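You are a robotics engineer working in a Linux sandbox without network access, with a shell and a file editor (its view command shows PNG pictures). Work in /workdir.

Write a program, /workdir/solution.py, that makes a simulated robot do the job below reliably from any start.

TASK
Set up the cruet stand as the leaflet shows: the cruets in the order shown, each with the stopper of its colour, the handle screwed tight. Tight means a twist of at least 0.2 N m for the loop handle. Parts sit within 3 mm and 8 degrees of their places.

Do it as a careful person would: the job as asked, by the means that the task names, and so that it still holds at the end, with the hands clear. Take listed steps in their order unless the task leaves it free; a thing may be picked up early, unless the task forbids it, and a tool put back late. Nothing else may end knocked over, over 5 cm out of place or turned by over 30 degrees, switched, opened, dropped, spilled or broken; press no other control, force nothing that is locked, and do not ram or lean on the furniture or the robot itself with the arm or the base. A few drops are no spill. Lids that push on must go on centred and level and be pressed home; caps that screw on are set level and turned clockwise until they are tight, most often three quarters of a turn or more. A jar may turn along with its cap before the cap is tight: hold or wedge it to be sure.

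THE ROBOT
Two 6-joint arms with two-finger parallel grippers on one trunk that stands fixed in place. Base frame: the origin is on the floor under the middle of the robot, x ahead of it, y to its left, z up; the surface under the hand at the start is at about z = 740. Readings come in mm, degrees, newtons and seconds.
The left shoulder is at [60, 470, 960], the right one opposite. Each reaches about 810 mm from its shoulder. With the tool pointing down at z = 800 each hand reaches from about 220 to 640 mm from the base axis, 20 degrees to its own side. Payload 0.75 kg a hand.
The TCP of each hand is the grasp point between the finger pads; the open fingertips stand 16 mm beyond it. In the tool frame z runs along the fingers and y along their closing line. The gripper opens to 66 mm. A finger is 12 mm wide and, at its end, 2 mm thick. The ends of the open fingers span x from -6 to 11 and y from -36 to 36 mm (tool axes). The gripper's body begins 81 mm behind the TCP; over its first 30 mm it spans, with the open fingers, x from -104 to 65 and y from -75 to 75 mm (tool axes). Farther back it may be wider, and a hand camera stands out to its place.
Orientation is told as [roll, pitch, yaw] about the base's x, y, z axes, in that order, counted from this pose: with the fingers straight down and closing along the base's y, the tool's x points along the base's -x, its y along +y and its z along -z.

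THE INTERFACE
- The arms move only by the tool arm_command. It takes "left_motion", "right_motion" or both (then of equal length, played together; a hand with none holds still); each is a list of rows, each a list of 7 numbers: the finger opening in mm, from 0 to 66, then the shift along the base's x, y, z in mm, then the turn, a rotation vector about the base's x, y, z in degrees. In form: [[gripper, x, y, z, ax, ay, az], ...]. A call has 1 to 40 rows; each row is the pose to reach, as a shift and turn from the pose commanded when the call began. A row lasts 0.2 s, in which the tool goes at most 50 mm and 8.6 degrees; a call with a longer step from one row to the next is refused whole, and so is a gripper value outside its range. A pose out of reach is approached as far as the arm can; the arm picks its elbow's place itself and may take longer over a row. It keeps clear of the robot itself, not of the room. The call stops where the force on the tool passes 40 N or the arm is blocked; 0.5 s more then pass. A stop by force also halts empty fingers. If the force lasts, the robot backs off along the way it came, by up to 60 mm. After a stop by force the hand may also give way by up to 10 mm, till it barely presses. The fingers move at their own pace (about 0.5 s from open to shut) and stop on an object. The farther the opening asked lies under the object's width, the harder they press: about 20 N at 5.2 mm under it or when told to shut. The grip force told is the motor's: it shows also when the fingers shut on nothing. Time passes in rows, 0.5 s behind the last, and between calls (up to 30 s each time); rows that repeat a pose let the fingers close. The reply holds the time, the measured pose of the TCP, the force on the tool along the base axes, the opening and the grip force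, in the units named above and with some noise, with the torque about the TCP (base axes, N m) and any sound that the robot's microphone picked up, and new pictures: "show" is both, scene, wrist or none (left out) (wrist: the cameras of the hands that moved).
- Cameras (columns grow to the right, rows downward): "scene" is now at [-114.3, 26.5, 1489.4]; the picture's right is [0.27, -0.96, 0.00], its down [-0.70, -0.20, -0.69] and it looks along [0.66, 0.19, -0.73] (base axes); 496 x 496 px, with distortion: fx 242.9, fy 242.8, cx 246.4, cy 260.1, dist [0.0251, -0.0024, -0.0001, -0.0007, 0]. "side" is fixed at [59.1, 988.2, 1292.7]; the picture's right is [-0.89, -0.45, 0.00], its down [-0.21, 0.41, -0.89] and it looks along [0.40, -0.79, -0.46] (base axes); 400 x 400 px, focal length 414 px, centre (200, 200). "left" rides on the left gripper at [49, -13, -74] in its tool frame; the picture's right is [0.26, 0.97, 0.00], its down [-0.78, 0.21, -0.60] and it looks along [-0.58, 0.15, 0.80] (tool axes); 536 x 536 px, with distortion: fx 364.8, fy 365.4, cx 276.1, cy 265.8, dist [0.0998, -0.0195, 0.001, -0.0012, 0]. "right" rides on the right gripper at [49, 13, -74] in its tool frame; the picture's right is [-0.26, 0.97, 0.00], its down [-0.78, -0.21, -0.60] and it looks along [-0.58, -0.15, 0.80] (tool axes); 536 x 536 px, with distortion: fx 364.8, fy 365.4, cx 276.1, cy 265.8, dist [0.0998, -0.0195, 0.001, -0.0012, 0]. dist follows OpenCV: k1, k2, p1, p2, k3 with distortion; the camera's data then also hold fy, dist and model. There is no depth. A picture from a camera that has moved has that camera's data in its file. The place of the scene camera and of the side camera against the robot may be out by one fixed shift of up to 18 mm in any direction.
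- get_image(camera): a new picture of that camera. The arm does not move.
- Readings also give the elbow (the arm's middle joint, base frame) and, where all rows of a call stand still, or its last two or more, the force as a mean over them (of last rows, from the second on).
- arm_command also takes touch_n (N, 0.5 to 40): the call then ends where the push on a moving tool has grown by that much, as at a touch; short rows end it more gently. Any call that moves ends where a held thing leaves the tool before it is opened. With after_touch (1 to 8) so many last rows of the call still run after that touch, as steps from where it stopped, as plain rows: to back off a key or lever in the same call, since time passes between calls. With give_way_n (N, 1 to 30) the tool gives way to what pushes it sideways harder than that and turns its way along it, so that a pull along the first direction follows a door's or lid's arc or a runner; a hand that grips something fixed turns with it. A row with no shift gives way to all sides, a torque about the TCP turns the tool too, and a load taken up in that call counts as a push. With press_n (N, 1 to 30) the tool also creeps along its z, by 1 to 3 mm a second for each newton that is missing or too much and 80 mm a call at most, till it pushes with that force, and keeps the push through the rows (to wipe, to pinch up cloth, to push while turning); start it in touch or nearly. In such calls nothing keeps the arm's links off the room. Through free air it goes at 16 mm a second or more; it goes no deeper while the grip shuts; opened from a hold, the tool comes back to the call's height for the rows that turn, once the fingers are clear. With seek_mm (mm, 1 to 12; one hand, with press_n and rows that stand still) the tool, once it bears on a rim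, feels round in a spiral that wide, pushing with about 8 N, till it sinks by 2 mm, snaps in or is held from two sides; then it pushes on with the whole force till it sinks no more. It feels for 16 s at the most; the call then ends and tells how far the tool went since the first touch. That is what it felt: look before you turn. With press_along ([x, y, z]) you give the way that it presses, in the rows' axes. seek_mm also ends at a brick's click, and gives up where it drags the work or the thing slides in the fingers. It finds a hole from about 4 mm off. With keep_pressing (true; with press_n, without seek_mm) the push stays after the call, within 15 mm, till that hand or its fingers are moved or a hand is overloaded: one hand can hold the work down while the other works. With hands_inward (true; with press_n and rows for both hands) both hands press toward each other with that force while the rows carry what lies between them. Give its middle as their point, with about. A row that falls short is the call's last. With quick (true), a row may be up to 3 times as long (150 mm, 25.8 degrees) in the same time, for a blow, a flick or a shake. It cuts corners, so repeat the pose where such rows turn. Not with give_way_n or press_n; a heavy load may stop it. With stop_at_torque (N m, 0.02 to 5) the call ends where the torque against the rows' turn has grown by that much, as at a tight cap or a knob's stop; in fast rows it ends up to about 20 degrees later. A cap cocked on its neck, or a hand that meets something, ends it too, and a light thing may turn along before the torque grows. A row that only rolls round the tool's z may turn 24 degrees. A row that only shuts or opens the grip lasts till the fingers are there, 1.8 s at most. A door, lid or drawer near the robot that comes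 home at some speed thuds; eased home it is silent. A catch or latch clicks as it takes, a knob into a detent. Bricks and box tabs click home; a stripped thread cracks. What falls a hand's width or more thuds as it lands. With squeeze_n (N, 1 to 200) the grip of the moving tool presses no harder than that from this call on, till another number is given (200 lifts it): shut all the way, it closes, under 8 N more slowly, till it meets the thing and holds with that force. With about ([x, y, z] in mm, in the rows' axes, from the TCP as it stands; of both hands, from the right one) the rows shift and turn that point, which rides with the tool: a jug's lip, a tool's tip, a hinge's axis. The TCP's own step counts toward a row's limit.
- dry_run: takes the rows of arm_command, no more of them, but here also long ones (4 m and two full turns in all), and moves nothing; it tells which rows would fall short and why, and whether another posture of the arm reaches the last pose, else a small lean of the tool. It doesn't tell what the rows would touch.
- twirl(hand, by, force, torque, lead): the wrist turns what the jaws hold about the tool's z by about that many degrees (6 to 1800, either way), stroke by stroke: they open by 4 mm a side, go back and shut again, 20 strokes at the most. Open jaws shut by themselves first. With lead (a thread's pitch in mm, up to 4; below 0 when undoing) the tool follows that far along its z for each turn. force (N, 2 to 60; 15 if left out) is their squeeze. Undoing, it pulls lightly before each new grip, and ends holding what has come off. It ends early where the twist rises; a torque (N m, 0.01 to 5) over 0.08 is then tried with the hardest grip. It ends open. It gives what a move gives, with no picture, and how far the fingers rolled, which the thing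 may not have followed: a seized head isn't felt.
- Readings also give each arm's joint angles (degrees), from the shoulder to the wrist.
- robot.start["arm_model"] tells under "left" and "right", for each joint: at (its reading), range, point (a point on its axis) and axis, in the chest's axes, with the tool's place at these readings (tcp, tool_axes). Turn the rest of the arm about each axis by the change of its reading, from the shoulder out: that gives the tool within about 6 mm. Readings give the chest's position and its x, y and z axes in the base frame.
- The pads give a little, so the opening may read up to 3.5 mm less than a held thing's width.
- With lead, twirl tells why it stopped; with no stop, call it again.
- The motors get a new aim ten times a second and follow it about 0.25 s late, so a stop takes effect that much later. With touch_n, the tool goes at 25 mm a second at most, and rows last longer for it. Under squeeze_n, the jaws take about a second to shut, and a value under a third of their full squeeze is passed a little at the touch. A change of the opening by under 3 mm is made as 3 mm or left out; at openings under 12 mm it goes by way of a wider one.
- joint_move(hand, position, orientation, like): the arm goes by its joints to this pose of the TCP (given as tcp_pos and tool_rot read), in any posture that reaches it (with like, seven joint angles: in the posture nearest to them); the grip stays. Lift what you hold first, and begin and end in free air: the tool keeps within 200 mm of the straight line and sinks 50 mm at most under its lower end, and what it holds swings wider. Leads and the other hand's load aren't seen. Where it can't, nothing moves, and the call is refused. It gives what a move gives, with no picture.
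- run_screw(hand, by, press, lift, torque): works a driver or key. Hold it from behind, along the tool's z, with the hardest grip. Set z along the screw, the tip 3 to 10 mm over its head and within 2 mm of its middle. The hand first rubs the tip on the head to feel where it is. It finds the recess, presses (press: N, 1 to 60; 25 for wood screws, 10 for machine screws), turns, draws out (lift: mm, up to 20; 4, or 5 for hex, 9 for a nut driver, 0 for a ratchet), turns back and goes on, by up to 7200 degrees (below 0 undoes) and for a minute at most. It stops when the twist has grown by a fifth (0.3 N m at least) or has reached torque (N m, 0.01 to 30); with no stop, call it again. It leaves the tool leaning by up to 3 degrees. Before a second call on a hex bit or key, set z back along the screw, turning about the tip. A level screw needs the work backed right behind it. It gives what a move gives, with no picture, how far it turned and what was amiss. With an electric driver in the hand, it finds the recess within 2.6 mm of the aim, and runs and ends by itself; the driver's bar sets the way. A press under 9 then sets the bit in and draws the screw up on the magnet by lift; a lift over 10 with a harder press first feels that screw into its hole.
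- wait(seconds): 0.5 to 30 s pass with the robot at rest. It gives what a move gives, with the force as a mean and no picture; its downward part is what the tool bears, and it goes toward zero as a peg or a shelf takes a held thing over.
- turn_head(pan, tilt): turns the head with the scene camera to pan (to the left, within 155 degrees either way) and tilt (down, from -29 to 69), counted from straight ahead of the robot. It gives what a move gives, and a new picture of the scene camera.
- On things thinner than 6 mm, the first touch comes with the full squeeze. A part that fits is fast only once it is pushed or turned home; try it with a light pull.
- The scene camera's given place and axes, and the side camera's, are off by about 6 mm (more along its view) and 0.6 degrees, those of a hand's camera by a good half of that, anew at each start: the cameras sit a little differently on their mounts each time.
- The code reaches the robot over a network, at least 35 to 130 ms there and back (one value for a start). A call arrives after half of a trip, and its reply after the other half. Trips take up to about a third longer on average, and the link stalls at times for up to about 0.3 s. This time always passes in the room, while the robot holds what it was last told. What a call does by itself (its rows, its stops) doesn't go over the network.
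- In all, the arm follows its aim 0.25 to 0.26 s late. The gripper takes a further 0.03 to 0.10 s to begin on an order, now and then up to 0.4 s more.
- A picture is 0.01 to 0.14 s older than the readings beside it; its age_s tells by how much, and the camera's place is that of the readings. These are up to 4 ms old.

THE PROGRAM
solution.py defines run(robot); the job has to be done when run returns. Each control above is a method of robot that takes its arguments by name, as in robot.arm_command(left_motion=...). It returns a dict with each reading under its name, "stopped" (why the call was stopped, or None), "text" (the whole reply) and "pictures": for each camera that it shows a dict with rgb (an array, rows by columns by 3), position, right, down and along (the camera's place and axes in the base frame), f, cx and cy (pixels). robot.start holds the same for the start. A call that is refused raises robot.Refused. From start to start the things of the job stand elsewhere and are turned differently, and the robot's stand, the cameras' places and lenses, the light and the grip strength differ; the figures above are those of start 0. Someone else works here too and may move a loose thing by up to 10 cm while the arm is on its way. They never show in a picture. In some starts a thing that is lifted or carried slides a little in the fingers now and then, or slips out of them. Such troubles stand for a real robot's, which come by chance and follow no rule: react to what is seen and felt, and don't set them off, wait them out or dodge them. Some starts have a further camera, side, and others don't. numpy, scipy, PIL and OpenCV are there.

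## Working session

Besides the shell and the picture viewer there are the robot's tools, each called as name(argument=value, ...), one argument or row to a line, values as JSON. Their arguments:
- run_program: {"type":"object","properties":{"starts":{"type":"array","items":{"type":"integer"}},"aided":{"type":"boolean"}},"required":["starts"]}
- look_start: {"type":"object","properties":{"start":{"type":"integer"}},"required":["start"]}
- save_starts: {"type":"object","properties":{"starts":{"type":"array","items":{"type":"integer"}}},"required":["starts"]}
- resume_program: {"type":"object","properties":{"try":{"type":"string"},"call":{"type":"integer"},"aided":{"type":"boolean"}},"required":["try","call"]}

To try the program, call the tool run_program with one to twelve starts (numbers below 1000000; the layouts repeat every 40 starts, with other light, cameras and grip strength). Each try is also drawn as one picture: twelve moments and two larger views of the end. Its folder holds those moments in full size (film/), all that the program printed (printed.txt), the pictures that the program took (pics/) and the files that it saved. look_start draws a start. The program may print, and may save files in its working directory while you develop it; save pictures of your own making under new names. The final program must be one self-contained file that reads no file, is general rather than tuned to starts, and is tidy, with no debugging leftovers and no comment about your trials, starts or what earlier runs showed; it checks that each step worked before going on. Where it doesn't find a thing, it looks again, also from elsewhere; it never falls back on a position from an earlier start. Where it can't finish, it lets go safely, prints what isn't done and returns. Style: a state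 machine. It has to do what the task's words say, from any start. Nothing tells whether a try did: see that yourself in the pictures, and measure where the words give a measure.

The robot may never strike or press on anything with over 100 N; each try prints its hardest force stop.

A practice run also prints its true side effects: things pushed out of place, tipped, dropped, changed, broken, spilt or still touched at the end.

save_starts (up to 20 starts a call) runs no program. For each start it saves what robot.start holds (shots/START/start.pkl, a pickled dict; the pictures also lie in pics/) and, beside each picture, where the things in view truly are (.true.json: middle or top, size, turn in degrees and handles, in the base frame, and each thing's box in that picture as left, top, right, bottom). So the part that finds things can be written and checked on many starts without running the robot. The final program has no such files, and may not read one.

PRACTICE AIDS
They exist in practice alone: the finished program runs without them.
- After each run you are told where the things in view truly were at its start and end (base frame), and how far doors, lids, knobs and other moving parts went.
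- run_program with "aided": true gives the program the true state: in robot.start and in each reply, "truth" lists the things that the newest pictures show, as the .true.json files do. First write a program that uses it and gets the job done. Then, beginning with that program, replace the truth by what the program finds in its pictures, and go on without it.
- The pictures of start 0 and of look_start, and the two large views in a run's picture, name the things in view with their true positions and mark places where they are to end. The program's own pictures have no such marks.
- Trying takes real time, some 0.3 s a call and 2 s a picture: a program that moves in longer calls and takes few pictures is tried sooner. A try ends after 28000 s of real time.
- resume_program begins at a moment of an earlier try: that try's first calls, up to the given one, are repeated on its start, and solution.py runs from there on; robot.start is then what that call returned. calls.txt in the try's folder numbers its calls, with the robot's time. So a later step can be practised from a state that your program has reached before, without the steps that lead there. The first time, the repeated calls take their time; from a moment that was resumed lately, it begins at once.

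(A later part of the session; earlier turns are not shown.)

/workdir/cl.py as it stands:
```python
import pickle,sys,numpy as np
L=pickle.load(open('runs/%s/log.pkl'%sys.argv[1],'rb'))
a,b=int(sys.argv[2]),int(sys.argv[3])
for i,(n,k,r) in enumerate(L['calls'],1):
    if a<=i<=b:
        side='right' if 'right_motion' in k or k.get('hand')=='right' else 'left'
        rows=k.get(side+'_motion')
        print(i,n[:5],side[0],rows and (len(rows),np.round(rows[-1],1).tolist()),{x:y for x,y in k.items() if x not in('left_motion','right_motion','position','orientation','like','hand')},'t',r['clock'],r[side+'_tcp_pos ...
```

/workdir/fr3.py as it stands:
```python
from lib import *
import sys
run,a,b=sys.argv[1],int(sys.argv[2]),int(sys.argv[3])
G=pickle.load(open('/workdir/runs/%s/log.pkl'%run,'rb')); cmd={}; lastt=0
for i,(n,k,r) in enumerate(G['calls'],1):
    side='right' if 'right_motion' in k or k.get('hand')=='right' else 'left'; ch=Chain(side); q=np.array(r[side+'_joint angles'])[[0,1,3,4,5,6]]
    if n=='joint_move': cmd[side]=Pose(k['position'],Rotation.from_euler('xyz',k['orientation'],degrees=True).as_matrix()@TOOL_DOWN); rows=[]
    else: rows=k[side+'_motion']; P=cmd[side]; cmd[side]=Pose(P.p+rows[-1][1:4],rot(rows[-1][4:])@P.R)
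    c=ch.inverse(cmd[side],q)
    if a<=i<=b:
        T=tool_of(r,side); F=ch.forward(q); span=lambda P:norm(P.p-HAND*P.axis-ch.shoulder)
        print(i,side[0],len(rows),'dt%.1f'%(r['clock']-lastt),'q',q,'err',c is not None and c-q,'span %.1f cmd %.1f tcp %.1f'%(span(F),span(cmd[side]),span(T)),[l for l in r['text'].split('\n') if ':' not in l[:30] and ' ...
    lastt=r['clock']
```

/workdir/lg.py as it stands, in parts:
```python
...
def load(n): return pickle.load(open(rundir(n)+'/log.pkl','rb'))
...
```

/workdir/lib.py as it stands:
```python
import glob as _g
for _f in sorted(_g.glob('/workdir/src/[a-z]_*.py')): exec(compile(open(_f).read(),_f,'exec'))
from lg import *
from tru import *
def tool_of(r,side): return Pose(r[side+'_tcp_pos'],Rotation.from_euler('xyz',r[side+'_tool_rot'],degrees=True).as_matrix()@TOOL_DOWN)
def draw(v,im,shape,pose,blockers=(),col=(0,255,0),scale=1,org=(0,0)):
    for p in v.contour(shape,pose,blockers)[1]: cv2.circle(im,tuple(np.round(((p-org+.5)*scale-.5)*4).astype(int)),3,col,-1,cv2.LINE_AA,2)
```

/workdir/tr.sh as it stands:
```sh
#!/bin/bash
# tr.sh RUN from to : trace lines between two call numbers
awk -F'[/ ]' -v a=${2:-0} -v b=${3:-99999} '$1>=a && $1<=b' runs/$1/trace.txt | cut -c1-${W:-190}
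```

run_program(
  starts=[1,4,6,7,32,5],
  aided=true,
)

```text
start 1: the program ran to its end; ended at 993 s after 628 calls; force stops 0; side effects: none; picture: runs/027_start1/film.png
truly, at the start (base frame, mm): cruet stand middle [568.0, 199.0, 778.0], turned 105.0 degrees; ring frame middle [553.0, 413.0, 751.0], turned -153.0 degrees; pink cruet middle [415.0, -117.0, 785.0], turned -141.0 degrees; pink stopper middle [429.0, 179.0, 759.0], turned 169.0 degrees; green cruet middle [658.0, -130.0, 785.0], turned 110.0 degrees; green stopper middle [405.0, 93.0, 759.0], turned -111.0 degrees; yellow cruet middle [398.0, -206.0, 785.0], turned 20.0 degrees; yellow stopper middle [608.0, -201.0, 759.0], turned -135.0 degrees; blue cruet middle [571.0, 53.0, 785.0], turned 170.0 degrees; blue stopper middle [554.0, -150.0, 750.0], turned -91.0 degrees; loop handle middle [385.0, 323.0, 749.0], turned 15.0 degrees; drilled stopper block middle [502.0, -73.0, 752.0], turned -89.0 degrees
truly, at the end (base frame, mm): cruet stand middle [534.0, 225.0, 778.0], turned 105.0 degrees; ring frame middle [534.0, 225.0, 793.0], turned -165.0 degrees; pink cruet middle [495.0, 249.0, 801.0], turned -37.0 degrees; pink stopper middle [494.0, 249.0, 851.0], turned 64.0 degrees; green cruet middle [511.0, 184.0, 801.0], turned -175.0 degrees; green stopper middle [511.0, 184.0, 851.0], turned -156.0 degrees; yellow cruet middle [575.0, 201.0, 801.0], turned 154.0 degrees; yellow stopper middle [575.0, 201.0, 851.0], turned -59.0 degrees; blue cruet middle [559.0, 265.0, 801.0], turned 171.0 degrees; blue stopper middle [559.0, 265.0, 851.0], turned 163.0 degrees; loop handle middle [534.0, 225.0, 855.0], turned -159.0 degrees; medium tree tier middle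 [460.0, -550.0, 769.0], turned -79.0 degrees; large tree tier middle [550.0, -390.0, 770.0], turned -79.0 degrees; pointed tree top middle [610.0, -550.0, 771.0], turned -79.0 degrees
Setback: the handle did not go home
The cruet stand is set up.
calls 628 pics 147 clock 993 real 926 moves 20 surveys 1

start 4: the program ran to its end; ended at 285 s after 188 calls; force stops 0; side effects: none; picture: runs/027_start4/film.png
truly, at the start (base frame, mm): cruet stand middle [471.0, 93.0, 778.0], turned -76.0 degrees; ring frame middle [496.0, 320.0, 751.0], turned 62.0 degrees; pink cruet middle [413.0, -124.0, 785.0], turned -57.0 degrees; pink stopper middle [286.0, -288.0, 750.0], turned -81.0 degrees; green cruet middle [333.0, 62.0, 785.0], turned -120.0 degrees; green stopper middle [497.0, -57.0, 759.0], turned 73.0 degrees; yellow cruet middle [468.0, -195.0, 785.0], turned -86.0 degrees; yellow stopper middle [282.0, -171.0, 759.0], turned 86.0 degrees; blue cruet middle [319.0, 140.0, 785.0], turned -22.0 degrees; blue stopper middle [424.0, -347.0, 759.0], turned -6.0 degrees; loop handle middle [339.0, 251.0, 749.0], turned 121.0 degrees; drilled stopper block middle [345.0, -175.0, 752.0], turned -90.0 degrees; cruet leaflet middle [727.0, 281.0, 873.0], turned -91.0 degrees; candelabra leaflet middle [726.0, -149.0, 873.0], turned 90.0 degrees
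truly, at the end (base frame, mm): cruet stand middle [446.0, 130.0, 778.0], turned -76.0 degrees; ring frame middle [446.0, 130.0, 793.0], turned -78.0 degrees; pink cruet middle [484.0, -135.0, 759.0], turned 109.0 degrees; pink stopper middle [286.0, -288.0, 750.0], turned -81.0 degrees; green cruet middle [421.0, 91.0, 801.0], turned -111.0 degrees; green stopper middle [532.0, 23.0, 750.0], turned 97.0 degrees; yellow cruet middle [468.0, -195.0, 785.0], turned -86.0 degrees; yellow stopper middle [282.0, -171.0, 759.0], turned 86.0 degrees; blue cruet middle [472.0, 169.0, 801.0], turned 38.0 degrees; blue stopper middle [424.0, -347.0, 759.0], turned -6.0 degrees; loop handle middle [339.0, 251.0, 749.0], turned 121.0 degrees; drilled stopper block middle [345.0, -175.0, 752.0], turned -90.0 degrees; large tree tier middle [450.0, -490.0, 770.0], turned -79.0 degrees; candelabra leaflet middle [726.0, -149.0, 873.0], turned 90.0 degrees; medium tree tier middle [360.0, -650.0, 769.0], turned -79.0 degrees; pointed tree top middle [510.0, -650.0, 771.0], turned -79.0 degrees
Traceback (most recent call last):
  File "solution.py", line 1984, in run
    try: job.run()
         ~~~~~~~^^
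  File "solution.py", line 1425, in run
    state = self.step(state)
  File "solution.py", line 1969, in step
    try: return state()
                ~~~~~^^
  File "solution.py", line 1727, in grip
    self.look()
    ~~~~~~~~~^^
  File "solution.py", line 1463, in look
    shot = self.arm.take_picture()
  File "solution.py", line 1976, in take_picture
    shot=take(arm); shot.index=tap.n; shot.cam={k:v for k,v in arm.reply['pictures'][arm.side].items() if k!='rgb'}; return shot
  File "solution.py", line 715, in take_picture
    return Shot(self, self.reply["pictures"][self.side])
                      ~~~~~~~~~~~~~~~~~~~~~~^^^^^^^^^^^
KeyError: 'left'
calls 188 pics 47 clock 285 real 245 moves 6 surveys 1

start 6: the program ran to its end; ended at 1194 s after 873 calls; force stops 0; side effects: none; picture: runs/027_start6/film.png
truly, at the start (base frame, mm): cruet stand middle [416.0, 114.0, 778.0], turned -92.0 degrees; ring frame middle [408.0, 378.0, 751.0], turned -78.0 degrees; pink cruet middle [546.0, -180.0, 785.0], turned 58.0 degrees; pink stopper middle [266.0, -42.0, 759.0], turned 104.0 degrees; green cruet middle [550.0, 140.0, 785.0], turned -32.0 degrees; green stopper middle [487.0, -291.0, 759.0], turned 64.0 degrees; yellow cruet middle [294.0, -159.0, 785.0], turned 70.0 degrees; yellow stopper middle [300.0, 16.0, 759.0], turned -79.0 degrees; blue cruet middle [300.0, 118.0, 785.0], turned -78.0 degrees; blue stopper middle [349.0, -25.0, 750.0], turned 2.0 degrees; loop handle middle [535.0, -28.0, 749.0], turned -118.0 degrees; drilled stopper block middle [364.0, -152.0, 752.0], turned -88.0 degrees; large tree tier middle [450.0, -440.0, 770.0], turned -79.0 degrees; candelabra leaflet middle [726.0, -99.0, 873.0], turned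 90.0 degrees
truly, at the end (base frame, mm): cruet stand middle [416.0, 114.0, 778.0], turned -92.0 degrees; ring frame middle [416.0, 114.0, 793.0], turned 86.0 degrees; pink cruet middle [385.0, 149.0, 801.0], turned 47.0 degrees; pink stopper middle [385.0, 149.0, 851.0], turned 103.0 degrees; green cruet middle [381.0, 83.0, 801.0], turned -92.0 degrees; green stopper middle [380.0, 83.0, 851.0], turned 169.0 degrees; yellow cruet middle [446.0, 79.0, 801.0], turned 50.0 degrees; yellow stopper middle [446.0, 79.0, 851.0], turned -109.0 degrees; blue cruet middle [451.0, 144.0, 801.0], turned -30.0 degrees; blue stopper middle [451.0, 145.0, 851.0], turned 167.0 degrees; loop handle middle [374.0, -22.0, 756.0], turned 28.0 degrees; drilled stopper block middle [364.0, -152.0, 752.0], turned -88.0 degrees; cruet leaflet middle [719.0, 335.0, 873.0], turned -90.0 degrees
Setback: the left arm was stopped: stopped in row 4 (left hand): the held thing left the tool; the commanded pose is now the measured one
Setback: the right arm was stopped: stopped in row 5 (right hand): the held thing left the tool; the commanded pose is now the measured one
Setback: the left arm was stopped: stopped in row 6 (left hand): the held thing left the tool; the commanded pose is now the measured one
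Setback: the right arm did not get there
Setback: the right arm did not get there
Setback: the right arm did not get there
Setback: the right arm did not get there
Setback: the right arm did not get there
Setback: the right arm did not get there
Setback: the right arm did not get there
Setback: the right arm did not get there
Setback: the right arm did not get there
Setback: the right arm did not get there
Setback: the right arm did not get there
Setback: the right arm did not get there
Setback: the right arm did not get there
Setback: the right arm did not get there
Setback: the right arm did not get there
Setback: the right arm did not get there
Setback: the right arm did not get there
Setback: the right arm did not get there
Setback: the right arm did not get there
Setback: the right arm did not get there
Setback: the right arm did not get there
Setback: the right arm did not get there
Setback: the right arm did not get there
Setback: the right arm did not get there
Setback: the right arm did not get there
Setback: the right arm did not get there
Setback: the right arm did not get there
Setback: the right arm did not get there
Not done: the handle is not in its place; the handle is not tight
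calls 818 pics 194 clock 1194 real 1014 moves 24 surveys 4

start 7: the program ran to its end; ended at 1087 s after 710 calls; force stops 0; side effects: none; picture: runs/027_start7/film.png
truly, at the start (base frame, mm): cruet stand middle [554.0, 195.0, 778.0], turned -81.0 degrees; ring frame middle [436.0, 415.0, 751.0], turned 168.0 degrees; pink cruet middle [309.0, 80.0, 785.0], turned -28.0 degrees; pink stopper middle [336.0, -110.0, 759.0], turned -45.0 degrees; green cruet middle [487.0, -131.0, 785.0], turned 29.0 degrees; green stopper middle [342.0, -265.0, 759.0], turned 78.0 degrees; yellow cruet middle [602.0, -68.0, 785.0], turned -53.0 degrees; yellow stopper middle [389.0, 135.0, 759.0], turned 83.0 degrees; blue cruet middle [519.0, -221.0, 785.0], turned -111.0 degrees; blue stopper middle [527.0, 35.0, 759.0], turned 89.0 degrees; loop handle middle [604.0, 34.0, 749.0], turned 11.0 degrees; drilled stopper block middle [395.0, -75.0, 752.0], turned -90.0 degrees; large tree tier middle [500.0, -390.0, 770.0], turned -79.0 degrees
truly, at the end (base frame, mm): cruet stand middle [547.0, 276.0, 778.0], turned -85.0 degrees; ring frame middle [547.0, 276.0, 793.0], turned -175.0 degrees; pink cruet middle [512.0, 306.0, 801.0], turned -2.0 degrees; pink stopper middle [512.0, 306.0, 851.0], turned -91.0 degrees; green cruet middle [518.0, 240.0, 801.0], turned 26.0 degrees; green stopper middle [518.0, 240.0, 851.0], turned -71.0 degrees; yellow cruet middle [582.0, 246.0, 801.0], turned 67.0 degrees; yellow stopper middle [583.0, 246.0, 851.0], turned 39.0 degrees; blue cruet middle [578.0, 311.0, 801.0], turned 7.0 degrees; blue stopper middle [578.0, 311.0, 851.0], turned 89.0 degrees; loop handle middle [604.0, 34.0, 749.0],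 turned 11.0 degrees; medium tree tier middle [410.0, -550.0, 769.0], turned -79.0 degrees; large tree tier middle [500.0, -390.0, 770.0], turned -79.0 degrees; pointed tree top middle [560.0, -550.0, 771.0], turned -79.0 degrees; tree leaflet middle [774.0, -481.0, 873.0], turned -90.0 degrees; drilled stopper block middle [395.0, -75.0, 752.0], turned -90.0 degrees
Setback: the frame did not go home
Setback: the frame did not go home
Setback: the frame did not go home
Setback: the frame did not go home
Setback: the frame did not go home
No way to go on was found; looking again.
No way to go on was found; looking again.
No way to go on was found; looking again.
No way to go on was found; looking again.
No way to go on was found; looking again.
No way to go on was found; looking again.
No way to go on was found; looking again.
Not done: the handle is not in its place; the handle is not tight
calls 710 pics 218 clock 1087 real 930 moves 24 surveys 9

start 32: the program ran to its end; ended at 1208 s after 757 calls; force stops 0; side effects: none; picture: runs/027_start32/film.png
truly, at the start (base frame, mm): cruet stand middle [493.0, 93.0, 778.0], turned 2.0 degrees; ring frame middle [583.0, 292.0, 751.0], turned -161.0 degrees; pink cruet middle [493.0, -118.0, 785.0], turned 97.0 degrees; pink stopper middle [361.0, -20.0, 751.0], turned 149.0 degrees; green cruet middle [459.0, -32.0, 785.0], turned -48.0 degrees; green stopper middle [545.0, -93.0, 759.0], turned 101.0 degrees; yellow cruet middle [391.0, -306.0, 785.0], turned 117.0 degrees; yellow stopper middle [615.0, -34.0, 759.0], turned -147.0 degrees; blue cruet middle [590.0, -217.0, 785.0], turned 5.0 degrees; blue stopper middle [447.0, 235.0, 759.0], turned 107.0 degrees; loop handle middle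 [416.0, 301.0, 749.0], turned -93.0 degrees; drilled stopper block middle [360.0, -143.0, 752.0], turned -95.0 degrees
truly, at the end (base frame, mm): cruet stand middle [441.0, 117.0, 778.0], turned 3.0 degrees; ring frame middle [440.0, 117.0, 793.0], turned -177.0 degrees; pink cruet middle [405.0, 148.0, 801.0], turned 36.0 degrees; pink stopper middle [405.0, 148.0, 851.0], turned 103.0 degrees; green cruet middle [410.0, 82.0, 801.0], turned -23.0 degrees; green stopper middle [410.0, 82.0, 851.0], turned 85.0 degrees; yellow cruet middle [475.0, 86.0, 801.0], turned 95.0 degrees; yellow stopper middle [475.0, 86.0, 851.0], turned -120.0 degrees; blue cruet middle [472.0, 152.0, 801.0], turned 85.0 degrees; blue stopper middle [472.0, 152.0, 851.0], turned 168.0 degrees; loop handle middle [441.0, 117.0, 855.0], turned -174.0 degrees; large tree tier middle [500.0, -490.0, 770.0], turned -79.0 degrees; medium tree tier middle [410.0, -650.0, 769.0], turned -79.0 degrees; pointed tree top middle [560.0, -650.0, 771.0], turned -79.0 degrees; drilled stopper block middle [360.0, -143.0, 752.0], turned -95.0 degrees
Setback: the left arm was stopped: stopped in row 4 (left hand): the held thing left the tool; the commanded pose is now the measured one
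Setback: the frame did not go home
Setback: the frame did not go home
Setback: the frame did not go home
Setback: the right arm was stopped: stopped in row 4 (right hand): the held thing left the tool; the commanded pose is now the measured one
Setback: the yellow cruet did not go home
The cruet stand is set up.
calls 757 pics 190 clock 1208 real 1073 moves 23 surveys 5

start 5: the program ran to its end; ended at 861 s after 571 calls; force stops 0; side effects: none; picture: runs/027_start5/film.png
truly, at the start (base frame, mm): cruet stand middle [523.0, -42.0, 778.0], turned 6.0 degrees; ring frame middle [532.0, 121.0, 751.0], turned -179.0 degrees; pink cruet middle [454.0, -206.0, 785.0], turned 93.0 degrees; pink stopper middle [288.0, 1.0, 759.0], turned 164.0 degrees; green cruet middle [416.0, -287.0, 785.0], turned -116.0 degrees; green stopper middle [400.0, -57.0, 759.0], turned 11.0 degrees; yellow cruet middle [580.0, -164.0, 785.0], turned -93.0 degrees; yellow stopper middle [478.0, -275.0, 759.0], turned 36.0 degrees; blue cruet middle [394.0, 87.0, 785.0], turned -59.0 degrees; blue stopper middle [350.0, 15.0, 759.0], turned 154.0 degrees; loop handle middle [460.0, 270.0, 749.0], turned -120.0 degrees; drilled stopper block middle [345.0, -225.0, 752.0], turned -90.0 degrees; candelabra leaflet middle [726.0, -199.0, 873.0], turned 90.0 degrees; large tree tier middle [450.0, -540.0, 770.0], turned -79.0 degrees
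truly, at the end (base frame, mm): cruet stand middle [429.0, 101.0, 778.0], turned 17.0 degrees; ring frame middle [429.0, 101.0, 793.0], turned 106.0 degrees; pink cruet middle [389.0, 124.0, 801.0], turned 145.0 degrees; pink stopper middle [389.0, 125.0, 851.0], turned 105.0 degrees; green cruet middle [406.0, 61.0, 801.0], turned -128.0 degrees; green stopper middle [335.0, -40.0, 750.0], turned 34.0 degrees; yellow cruet middle [470.0, 79.0, 801.0], turned -38.0 degrees; yellow stopper middle [478.0, -275.0, 759.0], turned 36.0 degrees; blue cruet middle [451.0, 142.0, 801.0], turned -59.0 degrees; blue stopper middle [451.0, 142.0, 851.0], turned 109.0 degrees; loop handle middle [460.0, 270.0, 749.0], turned -120.0 degrees; large tree tier middle [450.0, -540.0, 770.0], turned -79.0 degrees; drilled stopper block middle [345.0, -225.0, 752.0], turned -90.0 degrees; medium tree tier middle [360.0, -700.0, 769.0], turned -79.0 degrees; pointed tree top middle [510.0, -700.0, 771.0], turned -79.0 degrees; tree leaflet middle [724.0, -631.0, 873.0], turned -90.0 degrees
Setback: the pink cruet did not go home
Setback: the pink cruet did not go home
Setback: there is no place for the green stopper
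Setback: there is no place for the green stopper
Setback: there is no place for the green stopper
Setback: there is no place for the green stopper
Setback: there is no place for the green stopper
Setback: there is no place for the green stopper
Setback: there is no place for the green stopper
Setback: there is no place for the green stopper
Setback: there is no place for the green stopper
Setback: there is no place for the green stopper
Setback: there is no place for the green stopper
Setback: there is no place for the green stopper
Setback: there is no place for the green stopper
Setback: there is no place for the green stopper
Setback: there is no place for the green stopper
Setback: there is no place for the green stopper
Setback: there is no place for the green stopper
Setback: there is no place for the green stopper
Setback: there is no place for the green stopper
Setback: there is no place for the green stopper
Setback: there is no place for the green stopper
Setback: there is no place for the green stopper
Setback: there is no place for the green stopper
Setback: there is no place for the green stopper
Setback: there is no place for the green stopper
Setback: there is no place for the green stopper
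Setback: there is no place for the green stopper
Setback: there is no place for the green stopper
Setback: there is no place for the green stopper
Not done: the yellow stopper is not in its place; the green stopper is not in its place; the handle is not in its place; the handle is not tight
calls 571 pics 142 clock 861 real 797 moves 15 surveys 2
```

```bash
cd /workdir && W=150 ./tr.sh 027_start4 160 190 | head -20; python3 cl.py 027_start4 176 188 | cut -c1-230; python3 -c "
import pickle
L=pickle.load(open('runs/027_start4/log.pkl','rb')); print(L['calls'][-1][2]['text'][:300])"
```

```text
184/46 -- grip T[413, -124] y-57 t0 z740
184/46    grip pink cruet [-0.4  0.  -0.8] [-0.6  0.   0.5]
188/47 t=take(arm); shot.index=tap.n; shot.cam={k:v for k,v in arm.reply['pic
176 arm_c l (3, [42.0, 10.1, -5.5, 49.0, -3.7, -2.3, 0.5]) {} t 272.2 [412.8, -113.7, 834.2] F [-1.3, 1.0, -3.9] M [-0.09, -0.03, -0.03] w 42.0 0.0 q6 0.2  
177 arm_c l (2, [42.0, -6.8, 2.9, -40.9, 2.9, 1.8, -0.4]) {} t 273.2 [412.0, -113.7, 823.2] F [-6.8, 10.5, 0.9] M [-0.14, -0.06, 0.0] w 42.0 0.0 q6 0.2  
178 arm_c l (2, [42.0, 2.2, -5.4, 41.2, -2.9, -1.7, -0.1]) {} t 274.2 [412.3, -116.7, 837.2] F [4.2, -4.9, -3.4] M [0.12, 0.02, -0.07] w 42.0 0.0 q6 0.2  
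179 arm_c l (2, [42.0, -0.9, 5.2, -39.5, 2.7, 1.6, 0.2]) {} t 275.2 [411.3, -115.8, 828.5] F [-2.3, 2.8, 3.0] M [0.13, 0.06, -0.02] w 42.0 0.0 q6 0.2  
180 arm_c l (2, [42.0, 5.1, -2.7, 40.1, -2.7, -1.7, 0.2]) {} t 276.2 [413.2, -116.2, 842.7] F [7.2, -11.8, -2.7] M [-0.06, 0.04, -0.01] w 42.0 0.1 q6 0.3  
181 arm_c l (2, [42.0, -3.7, 1.8, -36.1, 2.4, 1.4, -0.2]) {} t 277.3 [412.2, -114.3, 829.7] F [-4.4, 7.8, 2.5] M [0.21, 0.17, -0.01] w 42.0 0.1 q6 0.4  
182 arm_c l (2, [42.0, 1.6, -6.3, 41.5, -3.0, -1.8, -0.2]) {} t 278.3 [413.6, -117.5, 842.1] F [1.5, -2.0, -3.5] M [0.11, 0.07, 0.05] w 42.0 0.0 q6 0.6  
183 arm_c l (2, [42.0, -3.0, 4.7, -40.2, 2.8, 1.7, -0.0]) {} t 279.3 [411.4, -116.8, 831.7] F [-1.6, 4.4, 2.0] M [0.21, 0.16, 0.01] w 42.0 0.0 q6 -0.1  
184 arm_c l (2, [42.0, 4.2, 2.1, 0.6, -0.1, -0.0, 0.4]) {} t 280.3 [412.8, -116.6, 831.0] F [-8.0, 12.8, 1.5] M [-0.23, -0.11, 0.0] w 42.0 0.0 q6 0.4  
185 arm_c l (3, [0.0, 0.0, 0.0, 0.0, 0.0, 0.0, 0.0]) {} t 281.7 [413.2, -117.0, 830.9] F [-7.0, 11.6, 1.0] M [-0.18, -0.1, 0.03] w 20.6 32.9 q6 0.4  
186 arm_c l (4, [0.0, 0.9, -1.0, 66.8, -1.7, -1.4, -0.2]) {} t 283.1 [413.6, -115.6, 865.8] F [-0.6, 0.5, -3.6] M [-0.18, -0.12, 0.03] w 22.0 0.0 q6 0.0  
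187 arm_c l (1, [0.0, 0.0, 0.0, 0.0, 0.0, 0.0, 0.0]) {'show': 'wrist'} t 284.1 [413.7, -116.1, 870.4] F [-6.0, 8.4, -1.3] M [-0.15, -0.11, -0.03] w 0.0 25.6 q6 0.0 stopped in row 1 (left hand): the held t 
188 joint l None {} t 284.9 [413.0, -115.2, 864.7] F [0.4, -1.4, 2.1] M [0.05, 0.04, -0.02] w 0.0 25.9 q6 0.0  
clock: 284.9
left_tcp_pos: [413.0, -115.2, 864.7]
left_tool_rot: [-2.7, -39.0, -56.2]
left_force: [0.4, -1.4, 2.1]
left_moment: [0.05, 0.04, -0.02]
left_gripper_width: 0.0
left_finger_force: 25.9
left_joint angles: [58.5, 50.6, 0.0, 55.8, 2.2, 34.5, 0.0]
left_elbow: [201.2, 240.0, 1104.0]
right_tcp_
```

```bash
cd /workdir && W=170 ./tr.sh 027_start5 200 450 | grep -v "held\|-- carry\|-- grip\|-- insert" | head -70
```

```text
201/50 -- withdraw T[580, -164] y-93 t0 z740
202/50 == MOVE yellow cruet right 48 345 cost 5.05 from [ 582.  -163.1  790. ]  to None None T[580, -164] y-93 t0 z740
213/53    grip yellow cruet [ 0.1  0.2 -1.2] [ 0.1 -0.2  0.3]
232/56    entry yellow cruet [ 0.7  0.1 38.7]
235/56    down yellow cruet [1.6 1.9 1.4]
236/57    in yellow cruet [-3.9 -1.9  0.5] 6.26
242/58    after T[470, 78] y-38 t0 z756 [469.4  78.  805.2] True stand T[429, 101] y17 t0 z740 ([429.2 101.2 740.1] 12.91)
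242/58 == MOVE pink cruet right 40 330 cost 4.07 from [ 455.5 -205.7  789.9]  to None None T[454, -206] y93 t0 z740
249/61    grip pink cruet [-0.1  0.1  0.1] [ 0.   0.1 -0.2]
270/64    entry pink cruet [ 0.4  0.5 40.3]
272/64    down pink cruet [-0.6 -2.7 -0.9]
273/65    in pink cruet [-11.9 -12.8   0.9] 15.69
273/65 !! SETBACK the pink cruet did not go home
273/65    after T[389, 124] y159 t3 z755 None False stand T[429, 101] y17 t0 z740 ([429.  101.1 740.1] 13.72)
273/65 -- recover T[389, 124] y159 t3 z755
288/68    entry pink cruet [ 0.1  0.3 38.3]
292/68    down pink cruet [ 7.   9.3 29.1]
293/69    in pink cruet [ 8.1 10.8 30. ] 2.91
293/69 !! SETBACK the pink cruet did not go home
293/69    after T[394, 132] y146 t12 z784 None False stand T[429, 101] y17 t0 z740 ([428.1 101.5 740.1] 14.44)
293/69 -- recover T[394, 132] y146 t12 z784
313/72    entry pink cruet [-0.9 -2.3 30.6]
317/72    down pink cruet [-1.2 -1.2 -0.5]
318/73    in pink cruet [-2.9 -2.2 -0.4] 0.93
324/74    after T[387, 124] y146 t6 z755 [384.8 122.4 805.2] True stand T[429, 101] y17 t0 z740 ([429.1 101.  740.1] 14.17)
324/74 == MOVE green cruet right 30 90 cost 2.35 from [ 418.2 -287.3  790. ]  to None None T[416, -287] y-116 t0 z740
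332/77    grip green cruet [1.3 0.  0.2] [ 0.  -0.1 -0.3]
345/80    entry green cruet [ 0.2 -0.  37.1]
346/80    down green cruet [0.1 2.3 0.6]
347/81    in green cruet [-0.4 -0.1  0.9] 1.31
352/82    missed pink cruet (0.57 0.84 True [ 5.3  1.1 -0.9  0.1  0.9 -0.5])
353/82    after T[406, 61] y-128 t0 z756 [410.2  59.2 805.3] True stand T[429, 101] y17 t0 z740 ([433.9 100.1 740. ] 12.12)
353/82 == MOVE blue stopper left 15 0 cost 2.96 from [349.7  14.8 760. ]  to None None T[350, 15] y154 t0 z740
356/83    missed green cruet (0.53 0.90 True [ 4.2  3.   5.  -0.2 -0.5  3.4])
356/83    missed yellow cruet (0.01 0.71 False [-1.8 -3.7 -2.6  0.3 -0.3 -3.5])
362/85    grip blue stopper [ 0.  -0.8 -1.7] [-0.1 -0.1  0.1]
382/88    entry blue stopper [ 1.1  1.1 14.5]
384/88    down blue stopper [-0.5 -0.6  0.7]
385/89    in blue stopper [-0.7  0.7  0.7] 2.33
391/90    after T[451, 142] y109 t0 z832 [451.9 142.4 852.6] True stand T[429, 101] y17 t0 z740 ([429.5 100.7 739.8] 13.01)
391/90 == MOVE green stopper right 28 105 cost 4.27 from [400.4 -57.2 760. ]  to None None T[400, -57] y11 t0 z740
396/92    missed green stopper (0.04 1.00 False [-2.  -0.2 -0.6 -0.2  0.4  0. ])
396/92    find green stopper None
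396/92    lost green stopper (0.04 1.00 False [-1.8 -1.2 -0.1  0.2  0.1 -0.2])
396/92 -- withdraw T[491, -68] y80 t90 z736
397/92 -- survey 
418/102    find green stopper (1.05 [473.5 -69.2 744.9] True)
418/102 == MOVE pink stopper left 15 345 cost 2.80 from [288.4   0.1 760. ]  to None None T[288, 1] y164 t0 z740
425/105    grip pink stopper [ 0.7 -0.3 -0.5] [ 0.1 -0.  -0.3]
439/108    entry pink stopper [-0.2  0.4 15.4]
441/108    down pink stopper [ 1.5 -1.5  0.1]
442/109    in pink stopper [ 1.1 -0.6  0.2] 0.61
448/110    after T[389, 125] y105 t0 z832 [388.5 124.2 853.4] True stand T[429, 101] y17 t0 z740 ([429.4 100.  740.1] 12.77)
448/110 == MOVE green stopper right -110 180 cost 12.00 from [493.2 -68.7 749.1] lying to [322.2 -58.6 744.9] True T[492, -68] y80 t90 z736
```

```bash
cd /workdir && W=170 ./tr.sh 027_start5 249 318 | grep held; python3 vw.py 027_start5 252 293 340;  W=170 ./tr.sh 027_start5 448 480 | head -20
```

```text
252/62    held pink cruet 0.52 0.67 [ 0.7 -0.4  0.3 -0.2  0.2 -0. ]
256/63    held pink cruet 0.36 0.75 [ 3.2  3.7  0.9  4.3 -6.4 -1.7]
258/64    held pink cruet 0.36 0.74 [ 0.7  0.3 -0.2 -0.3  0.9 -0. ]
273/65    held pink cruet 0.42 0.60 [ -2.   -2.7  -0.1 -10.   10.6  -1.4]
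277/66    held pink cruet 0.38 0.66 [ 2.1  1.6 -1.4 -0.7  0.2  0.1]
280/67    held pink cruet 0.41 0.65 [ 0.   0.2 -0.1  0.8  0.5  0. ]
282/68    held pink cruet 0.39 0.65 [-0.6 -0.4  0.1  0.1  0.  -0. ]
293/69    held pink cruet 0.45 0.67 [0.9 0.8 1.  0.5 0.1 0. ]
297/70    held pink cruet 0.45 0.69 [ 3.   1.1 -0.2  1.   0.2  0.1]
300/71    held pink cruet 0.44 0.71 [-0.4 -0.3 -0.1 -1.1  0.7  0.1]
302/72    held pink cruet 0.47 0.69 [-0.8  0.1  0.  -0.6 -0.5 -0. ]
318/73    held pink cruet 0.46 0.60 [-1.8 -1.   0.2 -0.1  0.4 -0. ]
448/110    after T[389, 125] y105 t0 z832 [388.5 124.2 853.4] True stand T[429, 101] y17 t0 z740 ([429.4 100.  740.1] 12.77)
448/110 == MOVE green stopper right -110 180 cost 12.00 from [493.2 -68.7 749.1] lying to [322.2 -58.6 744.9] True T[492, -68] y80 t90 z736
462/113 -- grip T[492, -68] y80 t90 z736
462/113    grip green stopper [ 0.1 -0.4  1.2] [-0.4 -1.1 -0.1]
465/114    held green stopper 0.51 0.82 [ 0.4 -0.2  0.4  5.7 13.5  2.3]
466/114 -- carry T[493, -67] y77 t89 z837
466/114 !! SETBACK there is no place for the green stopper
466/114 -- recover T[493, -67] y77 t89 z837
470/115    held green stopper 0.52 0.82 [ 0.   0.1  0.1 -0.  -0.2  0. ]
470/115 -- carry T[490, -67] y78 t90 z904
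470/115 !! SETBACK there is no place for the green stopper
470/115 -- recover T[490, -67] y78 t90 z904
474/116    held green stopper 0.50 0.83 [-0.1 -0.1  0.3  0.4  1.5 -0.2]
474/116 -- carry T[489, -68] y78 t90 z965
474/116 !! SETBACK there is no place for the green stopper
474/116 -- recover T[489, -68] y78 t90 z965
478/117    held green stopper 0.51 0.82 [ 0.1  0.1 -0.2 -0.3 -1.5 -0.2]
478/117 -- carry T[488, -68] y78 t91 z963
478/117 !! SETBACK there is no place for the green stopper
478/117 -- recover T[488, -68] y78 t91 z963
```

View /workdir/v/a.jpg

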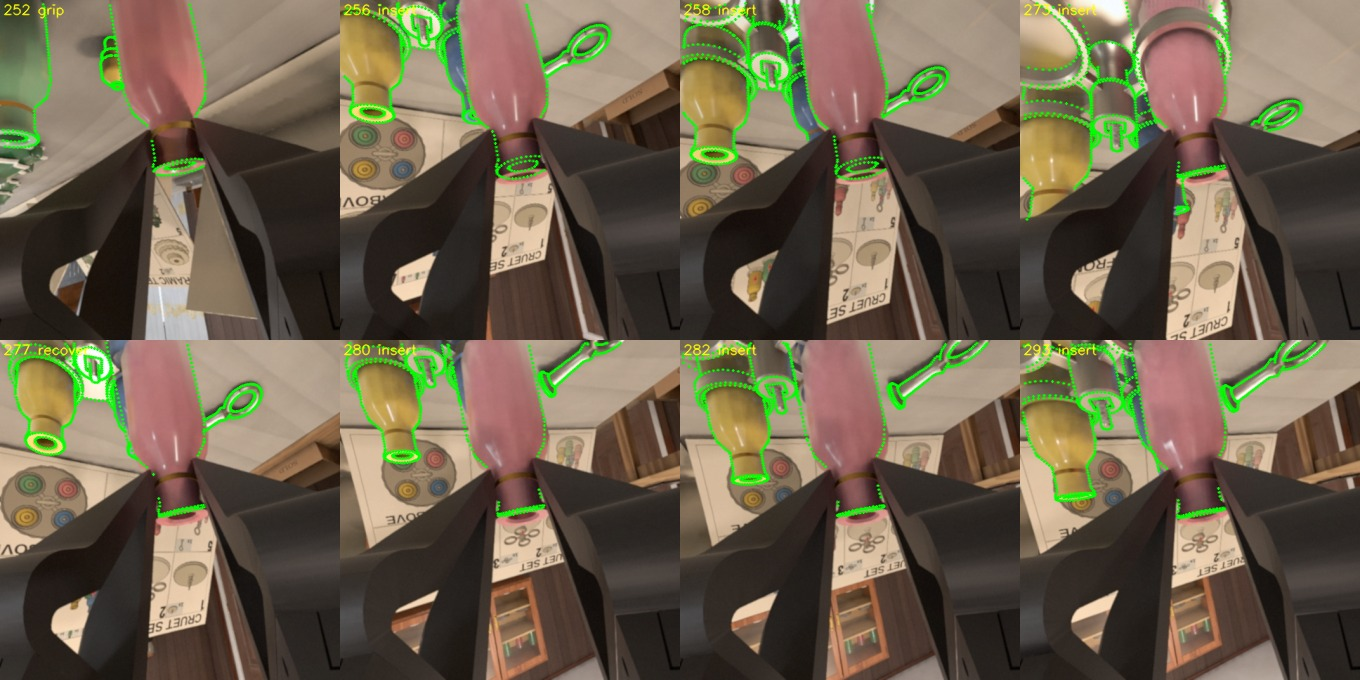

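```bash
cd /workdir && n=$(grep -m1 "did not get there" runs/027_start6/trace.txt | cut -d/ -f1); W=170 ./tr.sh 027_start6 $((n-25)) $((n+6)); python3 cl.py 027_start6 $((n-4)) $((n+4)) | cut -c1-220; python3 fr3.py 027_start6 $((n-4)) $((n+1)) | cut -c1-330
```

```text
656/163    find handle (0.73 [418.1  11.1 753.8] True)
656/163 == MOVE handle right -51 180 cost 10.13 from [441.6 -31.8 749.1] lying to [304.  12. 740.] False T[446, -29] y37 t96 z729
673/166 -- grip T[446, -29] y37 t96 z729
673/166    grip handle [ 1.  -0.1  1.5] [ 0.2  0.2 -0.3]
676/167    held handle 0.24 0.66 [-0.  -0.2  0.  -0.6  2.1  0.6]
677/167 -- carry T[446, -33] y35 t95 z834
678/167 -- set_down T[310, 14] y95 t1 z839
679/167 !! SETBACK the right arm did not get there
679/167    after T[310, 14] y95 t1 z812 None False stand T[416, 114] y-92 t0 z740 ([414.1 111.2 740.1] 85.19)
679/167 -- recover T[310, 14] y95 t1 z812
682/168    held handle 0.29 0.66 [ 0.1 -0.   0.2  0.   0.3 -0.4]
682/168 -- carry T[309, 15] y96 t2 z883
683/168 -- set_down T[311, 15] y96 t1 z847
684/168 !! SETBACK the right arm did not get there
684/168    after T[310, 16] y96 t1 z811 None False stand T[416, 114] y-92 t0 z740 ([413.2 110.7 740.1] 85.01)
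684/168 -- recover T[310, 16] y96 t1 z811
675 arm_c r (4, [0.0, -3.1, -4.9, 34.1, -1.5, 0.7, -0.2]) {} t 1009.4 [443.1, -26.3, 794.9] F [11.5, 9.3, -5.3] M [0.1, -0.15, -0.19] w 11.6 33.2 q6 -105.0  
676 arm_c r (1, [0.0, 0.0, 0.0, 0.0, 0.0, 0.0, 0.0]) {'show': 'wrist'} t 1010.1 [443.0, -26.3, 795.0] F [10.9, 7.8, -6.2] M [0.06, -0.16, -0.15] w 11.6 33.1 q6 -105.0  
677 arm_c r (6, [0.0, 0.4, 0.6, 74.8, 0.5, -0.5, -0.1]) {} t 1012.3 [443.2, -25.5, 866.2] F [3.6, 2.7, -3.6] M [0.04, 0.06, 0.0] w 11.6 33.5 q6 -98.9  
678 arm_c r (21, [0.0, -161.8, 42.0, -15.3, -44.6, -85.3, 42.4]) {} t 1017.1 [285.5, 20.2, 881.6] F [0.5, 2.1, 1.1] M [0.0, 0.08, -0.04] w 11.6 33.1 q6 -69.2  
679 arm_c r (4, [0.0, 0.2, -1.1, -69.1, -0.2, 0.6, -0.2]) {} t 1018.1 [284.5, 19.5, 853.7] F [-1.0, 1.8, 2.0] M [-0.14, -0.03, -0.17] w 11.6 32.9 q6 -65.8  
680 arm_c r (3, [0.0, 0.5, 3.8, 12.8, 1.6, -0.2, 0.0]) {} t 1019.3 [284.5, 20.1, 853.3] F [0.5, 1.8, -2.4] M [-0.12, -0.09, -0.15] w 11.6 32.6 q6 -65.6  
681 arm_c r (6, [0.0, 0.7, -0.4, 86.0, 1.4, -0.5, -0.0]) {} t 1021.0 [284.9, 21.2, 925.9] F [-0.3, -2.0, -6.6] M [0.17, 0.03, 0.22] w 11.6 33.1 q6 -75.3  
682 arm_c r (1, [0.0, 0.0, 0.0, 0.0, 0.0, 0.0, 0.0]) {'show': 'wrist'} t 1021.8 [285.0, 21.3, 926.3] F [-0.1, -0.3, -5.2] M [0.12, -0.01, 0.2] w 11.6 33.2 q6 -75.3  
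683 arm_c r (4, [0.0, -1.5, -1.4, -64.0, -2.8, 0.3, 1.2]) {} t 1023.7 [285.6, 20.8, 888.9] F [-0.5, 2.5, 2.6] M [-0.13, 0.0, -0.19] w 11.6 33.7 q6 -69.9  
675 r 4 dt1.4 q [  36.1   58.1   56.2   45.3   68.8 -105. ] err [ 0.03 -3.88  1.33  1.08  0.22 -0.73] span 560.0 cmd 557.3 tcp 559.5 []
676 r 1 dt0.7 q [  36.1   58.1   56.3   45.2   68.8 -105. ] err [ 0.03 -3.88  1.23  1.18  0.22 -0.73] span 559.8 cmd 557.3 tcp 559.8 []
677 r 6 dt2.2 q [ 36.1  51.7  54.7  43.6  74.7 -98.9] err [ 0.03 -3.64 -0.05  0.95  0.16 -0.5 ] span 563.0 cmd 563.1 tcp 562.8 []
678 r 21 dt4.8 q [ 81.4  36.3  85.6 -59.6  60.2 -69.2] err [ 0.05 -1.14  0.22  0.39 -0.19 -1.24] span 483.0 cmd 482.3 tcp 482.9 []
679 r 4 dt1.0 q [ 81.4  39.   86.4 -61.1  58.3 -65.8] err [-0.15  3.69  0.41 -2.06 -2.6   3.66] span 480.4 cmd 479.1 tcp 480.1 ["right hand out of reach, approached as far as the arm can: row 2 (row 2: the arm would meet the robot's body; short by 18.0 mm and 0.0 degrees)"]
680 r 3 dt1.2 q [ 81.4  39.1  86.5 -61.4  58.  -65.6] err [-0.15  2.21  0.27 -1.86 -2.41  3.64] span 480.1 cmd 479.3 tcp 479.9 []
```

```bash
cd /workdir && W=150 ./tr.sh 027_start7 0 240 | grep -v "held\|-- carry\|-- grip\|-- insert\|find\|-- recover" | head -48; echo;  W=150 ./tr.sh 027_start32 0 190 | grep "post\|entry\|down\| in \|after"
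```

```text
2/0 mounts ([ 51.8 -12.4 -74.5] 0.74) ([ 48.7  11.1 -78.5] 0.68)
2/0 -- survey 
23/10 -- survey 
43/20 == MOVE stand left 20 285 cost 1.17 from [558.7 191.2 780. ]  to [506.8 221.2 740. ] False T[554, 195] y-81 t0 z740
47/22    missed stand (0.00 0.66 False [-2.3 -0.1 -0.9 -0.2  0.7 -0. ])
47/22    lost stand (0.04 0.63 False [-4.   8.9 -0.5  0.2  0.4  0. ])
47/22 -- withdraw T[552, 274] y-84 t0 z740
48/22 -- survey 
70/32 -- study_post 
75/34    post 4.44
80/36    post 3.94
80/36 == MOVE frame left 15 180 cost 4.06 from [442.5 411.1 750. ]  to None None T[436, 415] y168 t0 z740
87/39    grip frame [ 0.5  0.2 -0.5] [ 0.2 -0.1 -0.1]
99/42    entry frame [-0.3  0.2 38. ]
103/42    down frame [-0.1  0.  17.6]
104/43    in frame [-0.5  0.2 17.4] 2.74
104/43 !! SETBACK the frame did not go home
104/43    after T[552, 274] y-85 t3 z796 None False stand T[552, 274] y-84 t0 z740 ([557.2 269.9 740.1] 4.36)
122/46    entry frame [-0.2 -0.3 41.9]
126/46    down frame [-0.2 -0.  17.1]
127/47    in frame [-0.3  0.5 16.3] 2.11
127/47 !! SETBACK the frame did not go home
127/47    after T[551, 274] y-175 t2 z795 None False stand T[551, 275] y-84 t0 z740 ([556.7 270.  740.1] 3.14)
137/50    entry frame [-0.2  0.4 39.9]
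141/50    down frame [-0.2 -0.3 16.9]
142/51    in frame [-0.1  0.5 16.6] 3.13
142/51 !! SETBACK the frame did not go home
142/51    after T[550, 274] y-177 t3 z795 None False stand T[550, 275] y-84 t0 z740 ([555.5 270.2 740.1] 2.37)
156/54    entry frame [ 0.4  0.3 39.6]
160/54    down frame [-0.4  0.2 16.5]
161/55    in frame [-0.1  0.6 16.3] 3.34
161/55 !! SETBACK the frame did not go home
161/55    after T[549, 275] y-176 t3 z794 None False stand T[549, 275] y-84 t0 z740 ([554.6 270.7 740.1] 2.74)
166/56 -- set_down T[589, 433] y-149 t0 z841
177/58    after T[588, 432] y-149 t0 z740 [594.7 427.5 750. ] False stand T[548, 276] y-85 t0 z740 ([554.5 270.8 740.1] 2.75)
177/58 == MOVE frame left 25 0 cost 4.27 from [594.7 427.5 750. ]  to None None T[588, 432] y-149 t0 z740
186/61    grip frame [-0.3 -1.1 -1.6] [-0.3 -0.1  0.4]
200/64    entry frame [ 0.1  0.3 37.2]
204/64    down frame [-0.7  0.2 16.3]
205/65    in frame [-0.2  0.5 15.9] 2.11
205/65 !! SETBACK the frame did not go home
205/65    after T[548, 276] y-176 t2 z795 None False stand T[548, 276] y-85 t0 z740 ([553.5 271.1 740.1] 3.51)
220/68    entry frame [-0.4 -0.4 38.3]
224/68    down frame [-0.1  0.2  0.5]
225/69    in frame [-0.2  0.2 -0.1] 0.23
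231/70    after T[547, 276] y-172 t0 z782 [552.6 271.7 791.7] True stand T[547, 276] y-85 t0 z740 ([552.8 271.4 740.1] 7.39)
231/70 == MOVE pink cruet left 8 300 cost 0.37 from [313.5  76.8 790. ]  to None None T[309, 80] y-28 t0 z740
238/73    grip pink cruet [ 0.1 -0.4 -0.6] [ 0.  -0.   0.1]

49/15    after T[441, 116] y3 t0 z740 [439.1 117.9 780. ] False stand T[441, 116] y3 t0 z740 ([439.1 117.9 740. ] -0.02)
49/15 -- study_post 
54/17    post 90.59
59/19    post -0.10
100/25 !! SETBACK the left arm was stopped: stopped in row 4 (left hand): the held thing
153/42    entry frame [-0.  -0.5 38.5]
157/42    down frame [-0.3 -0.1 16.9]
158/43    in frame [ 0.1  0.1 16.8] 0.86
158/43    after T[442, 116] y-175 t4 z793 None False stand T[441, 116] y3 t0 z740 ([439.4 117.8 740.1] 1.79)
175/46    entry frame [-0.5 -0.5 37.1]
179/46    down frame [-0.   0.1 18. ]
180/47    in frame [-0.4  1.  18.8] 2.88
180/47    after T[441, 116] y-171 t3 z797 None False stand T[441, 117] y3 t0 z740 ([438.8 119.  740.1] 4.02)
```

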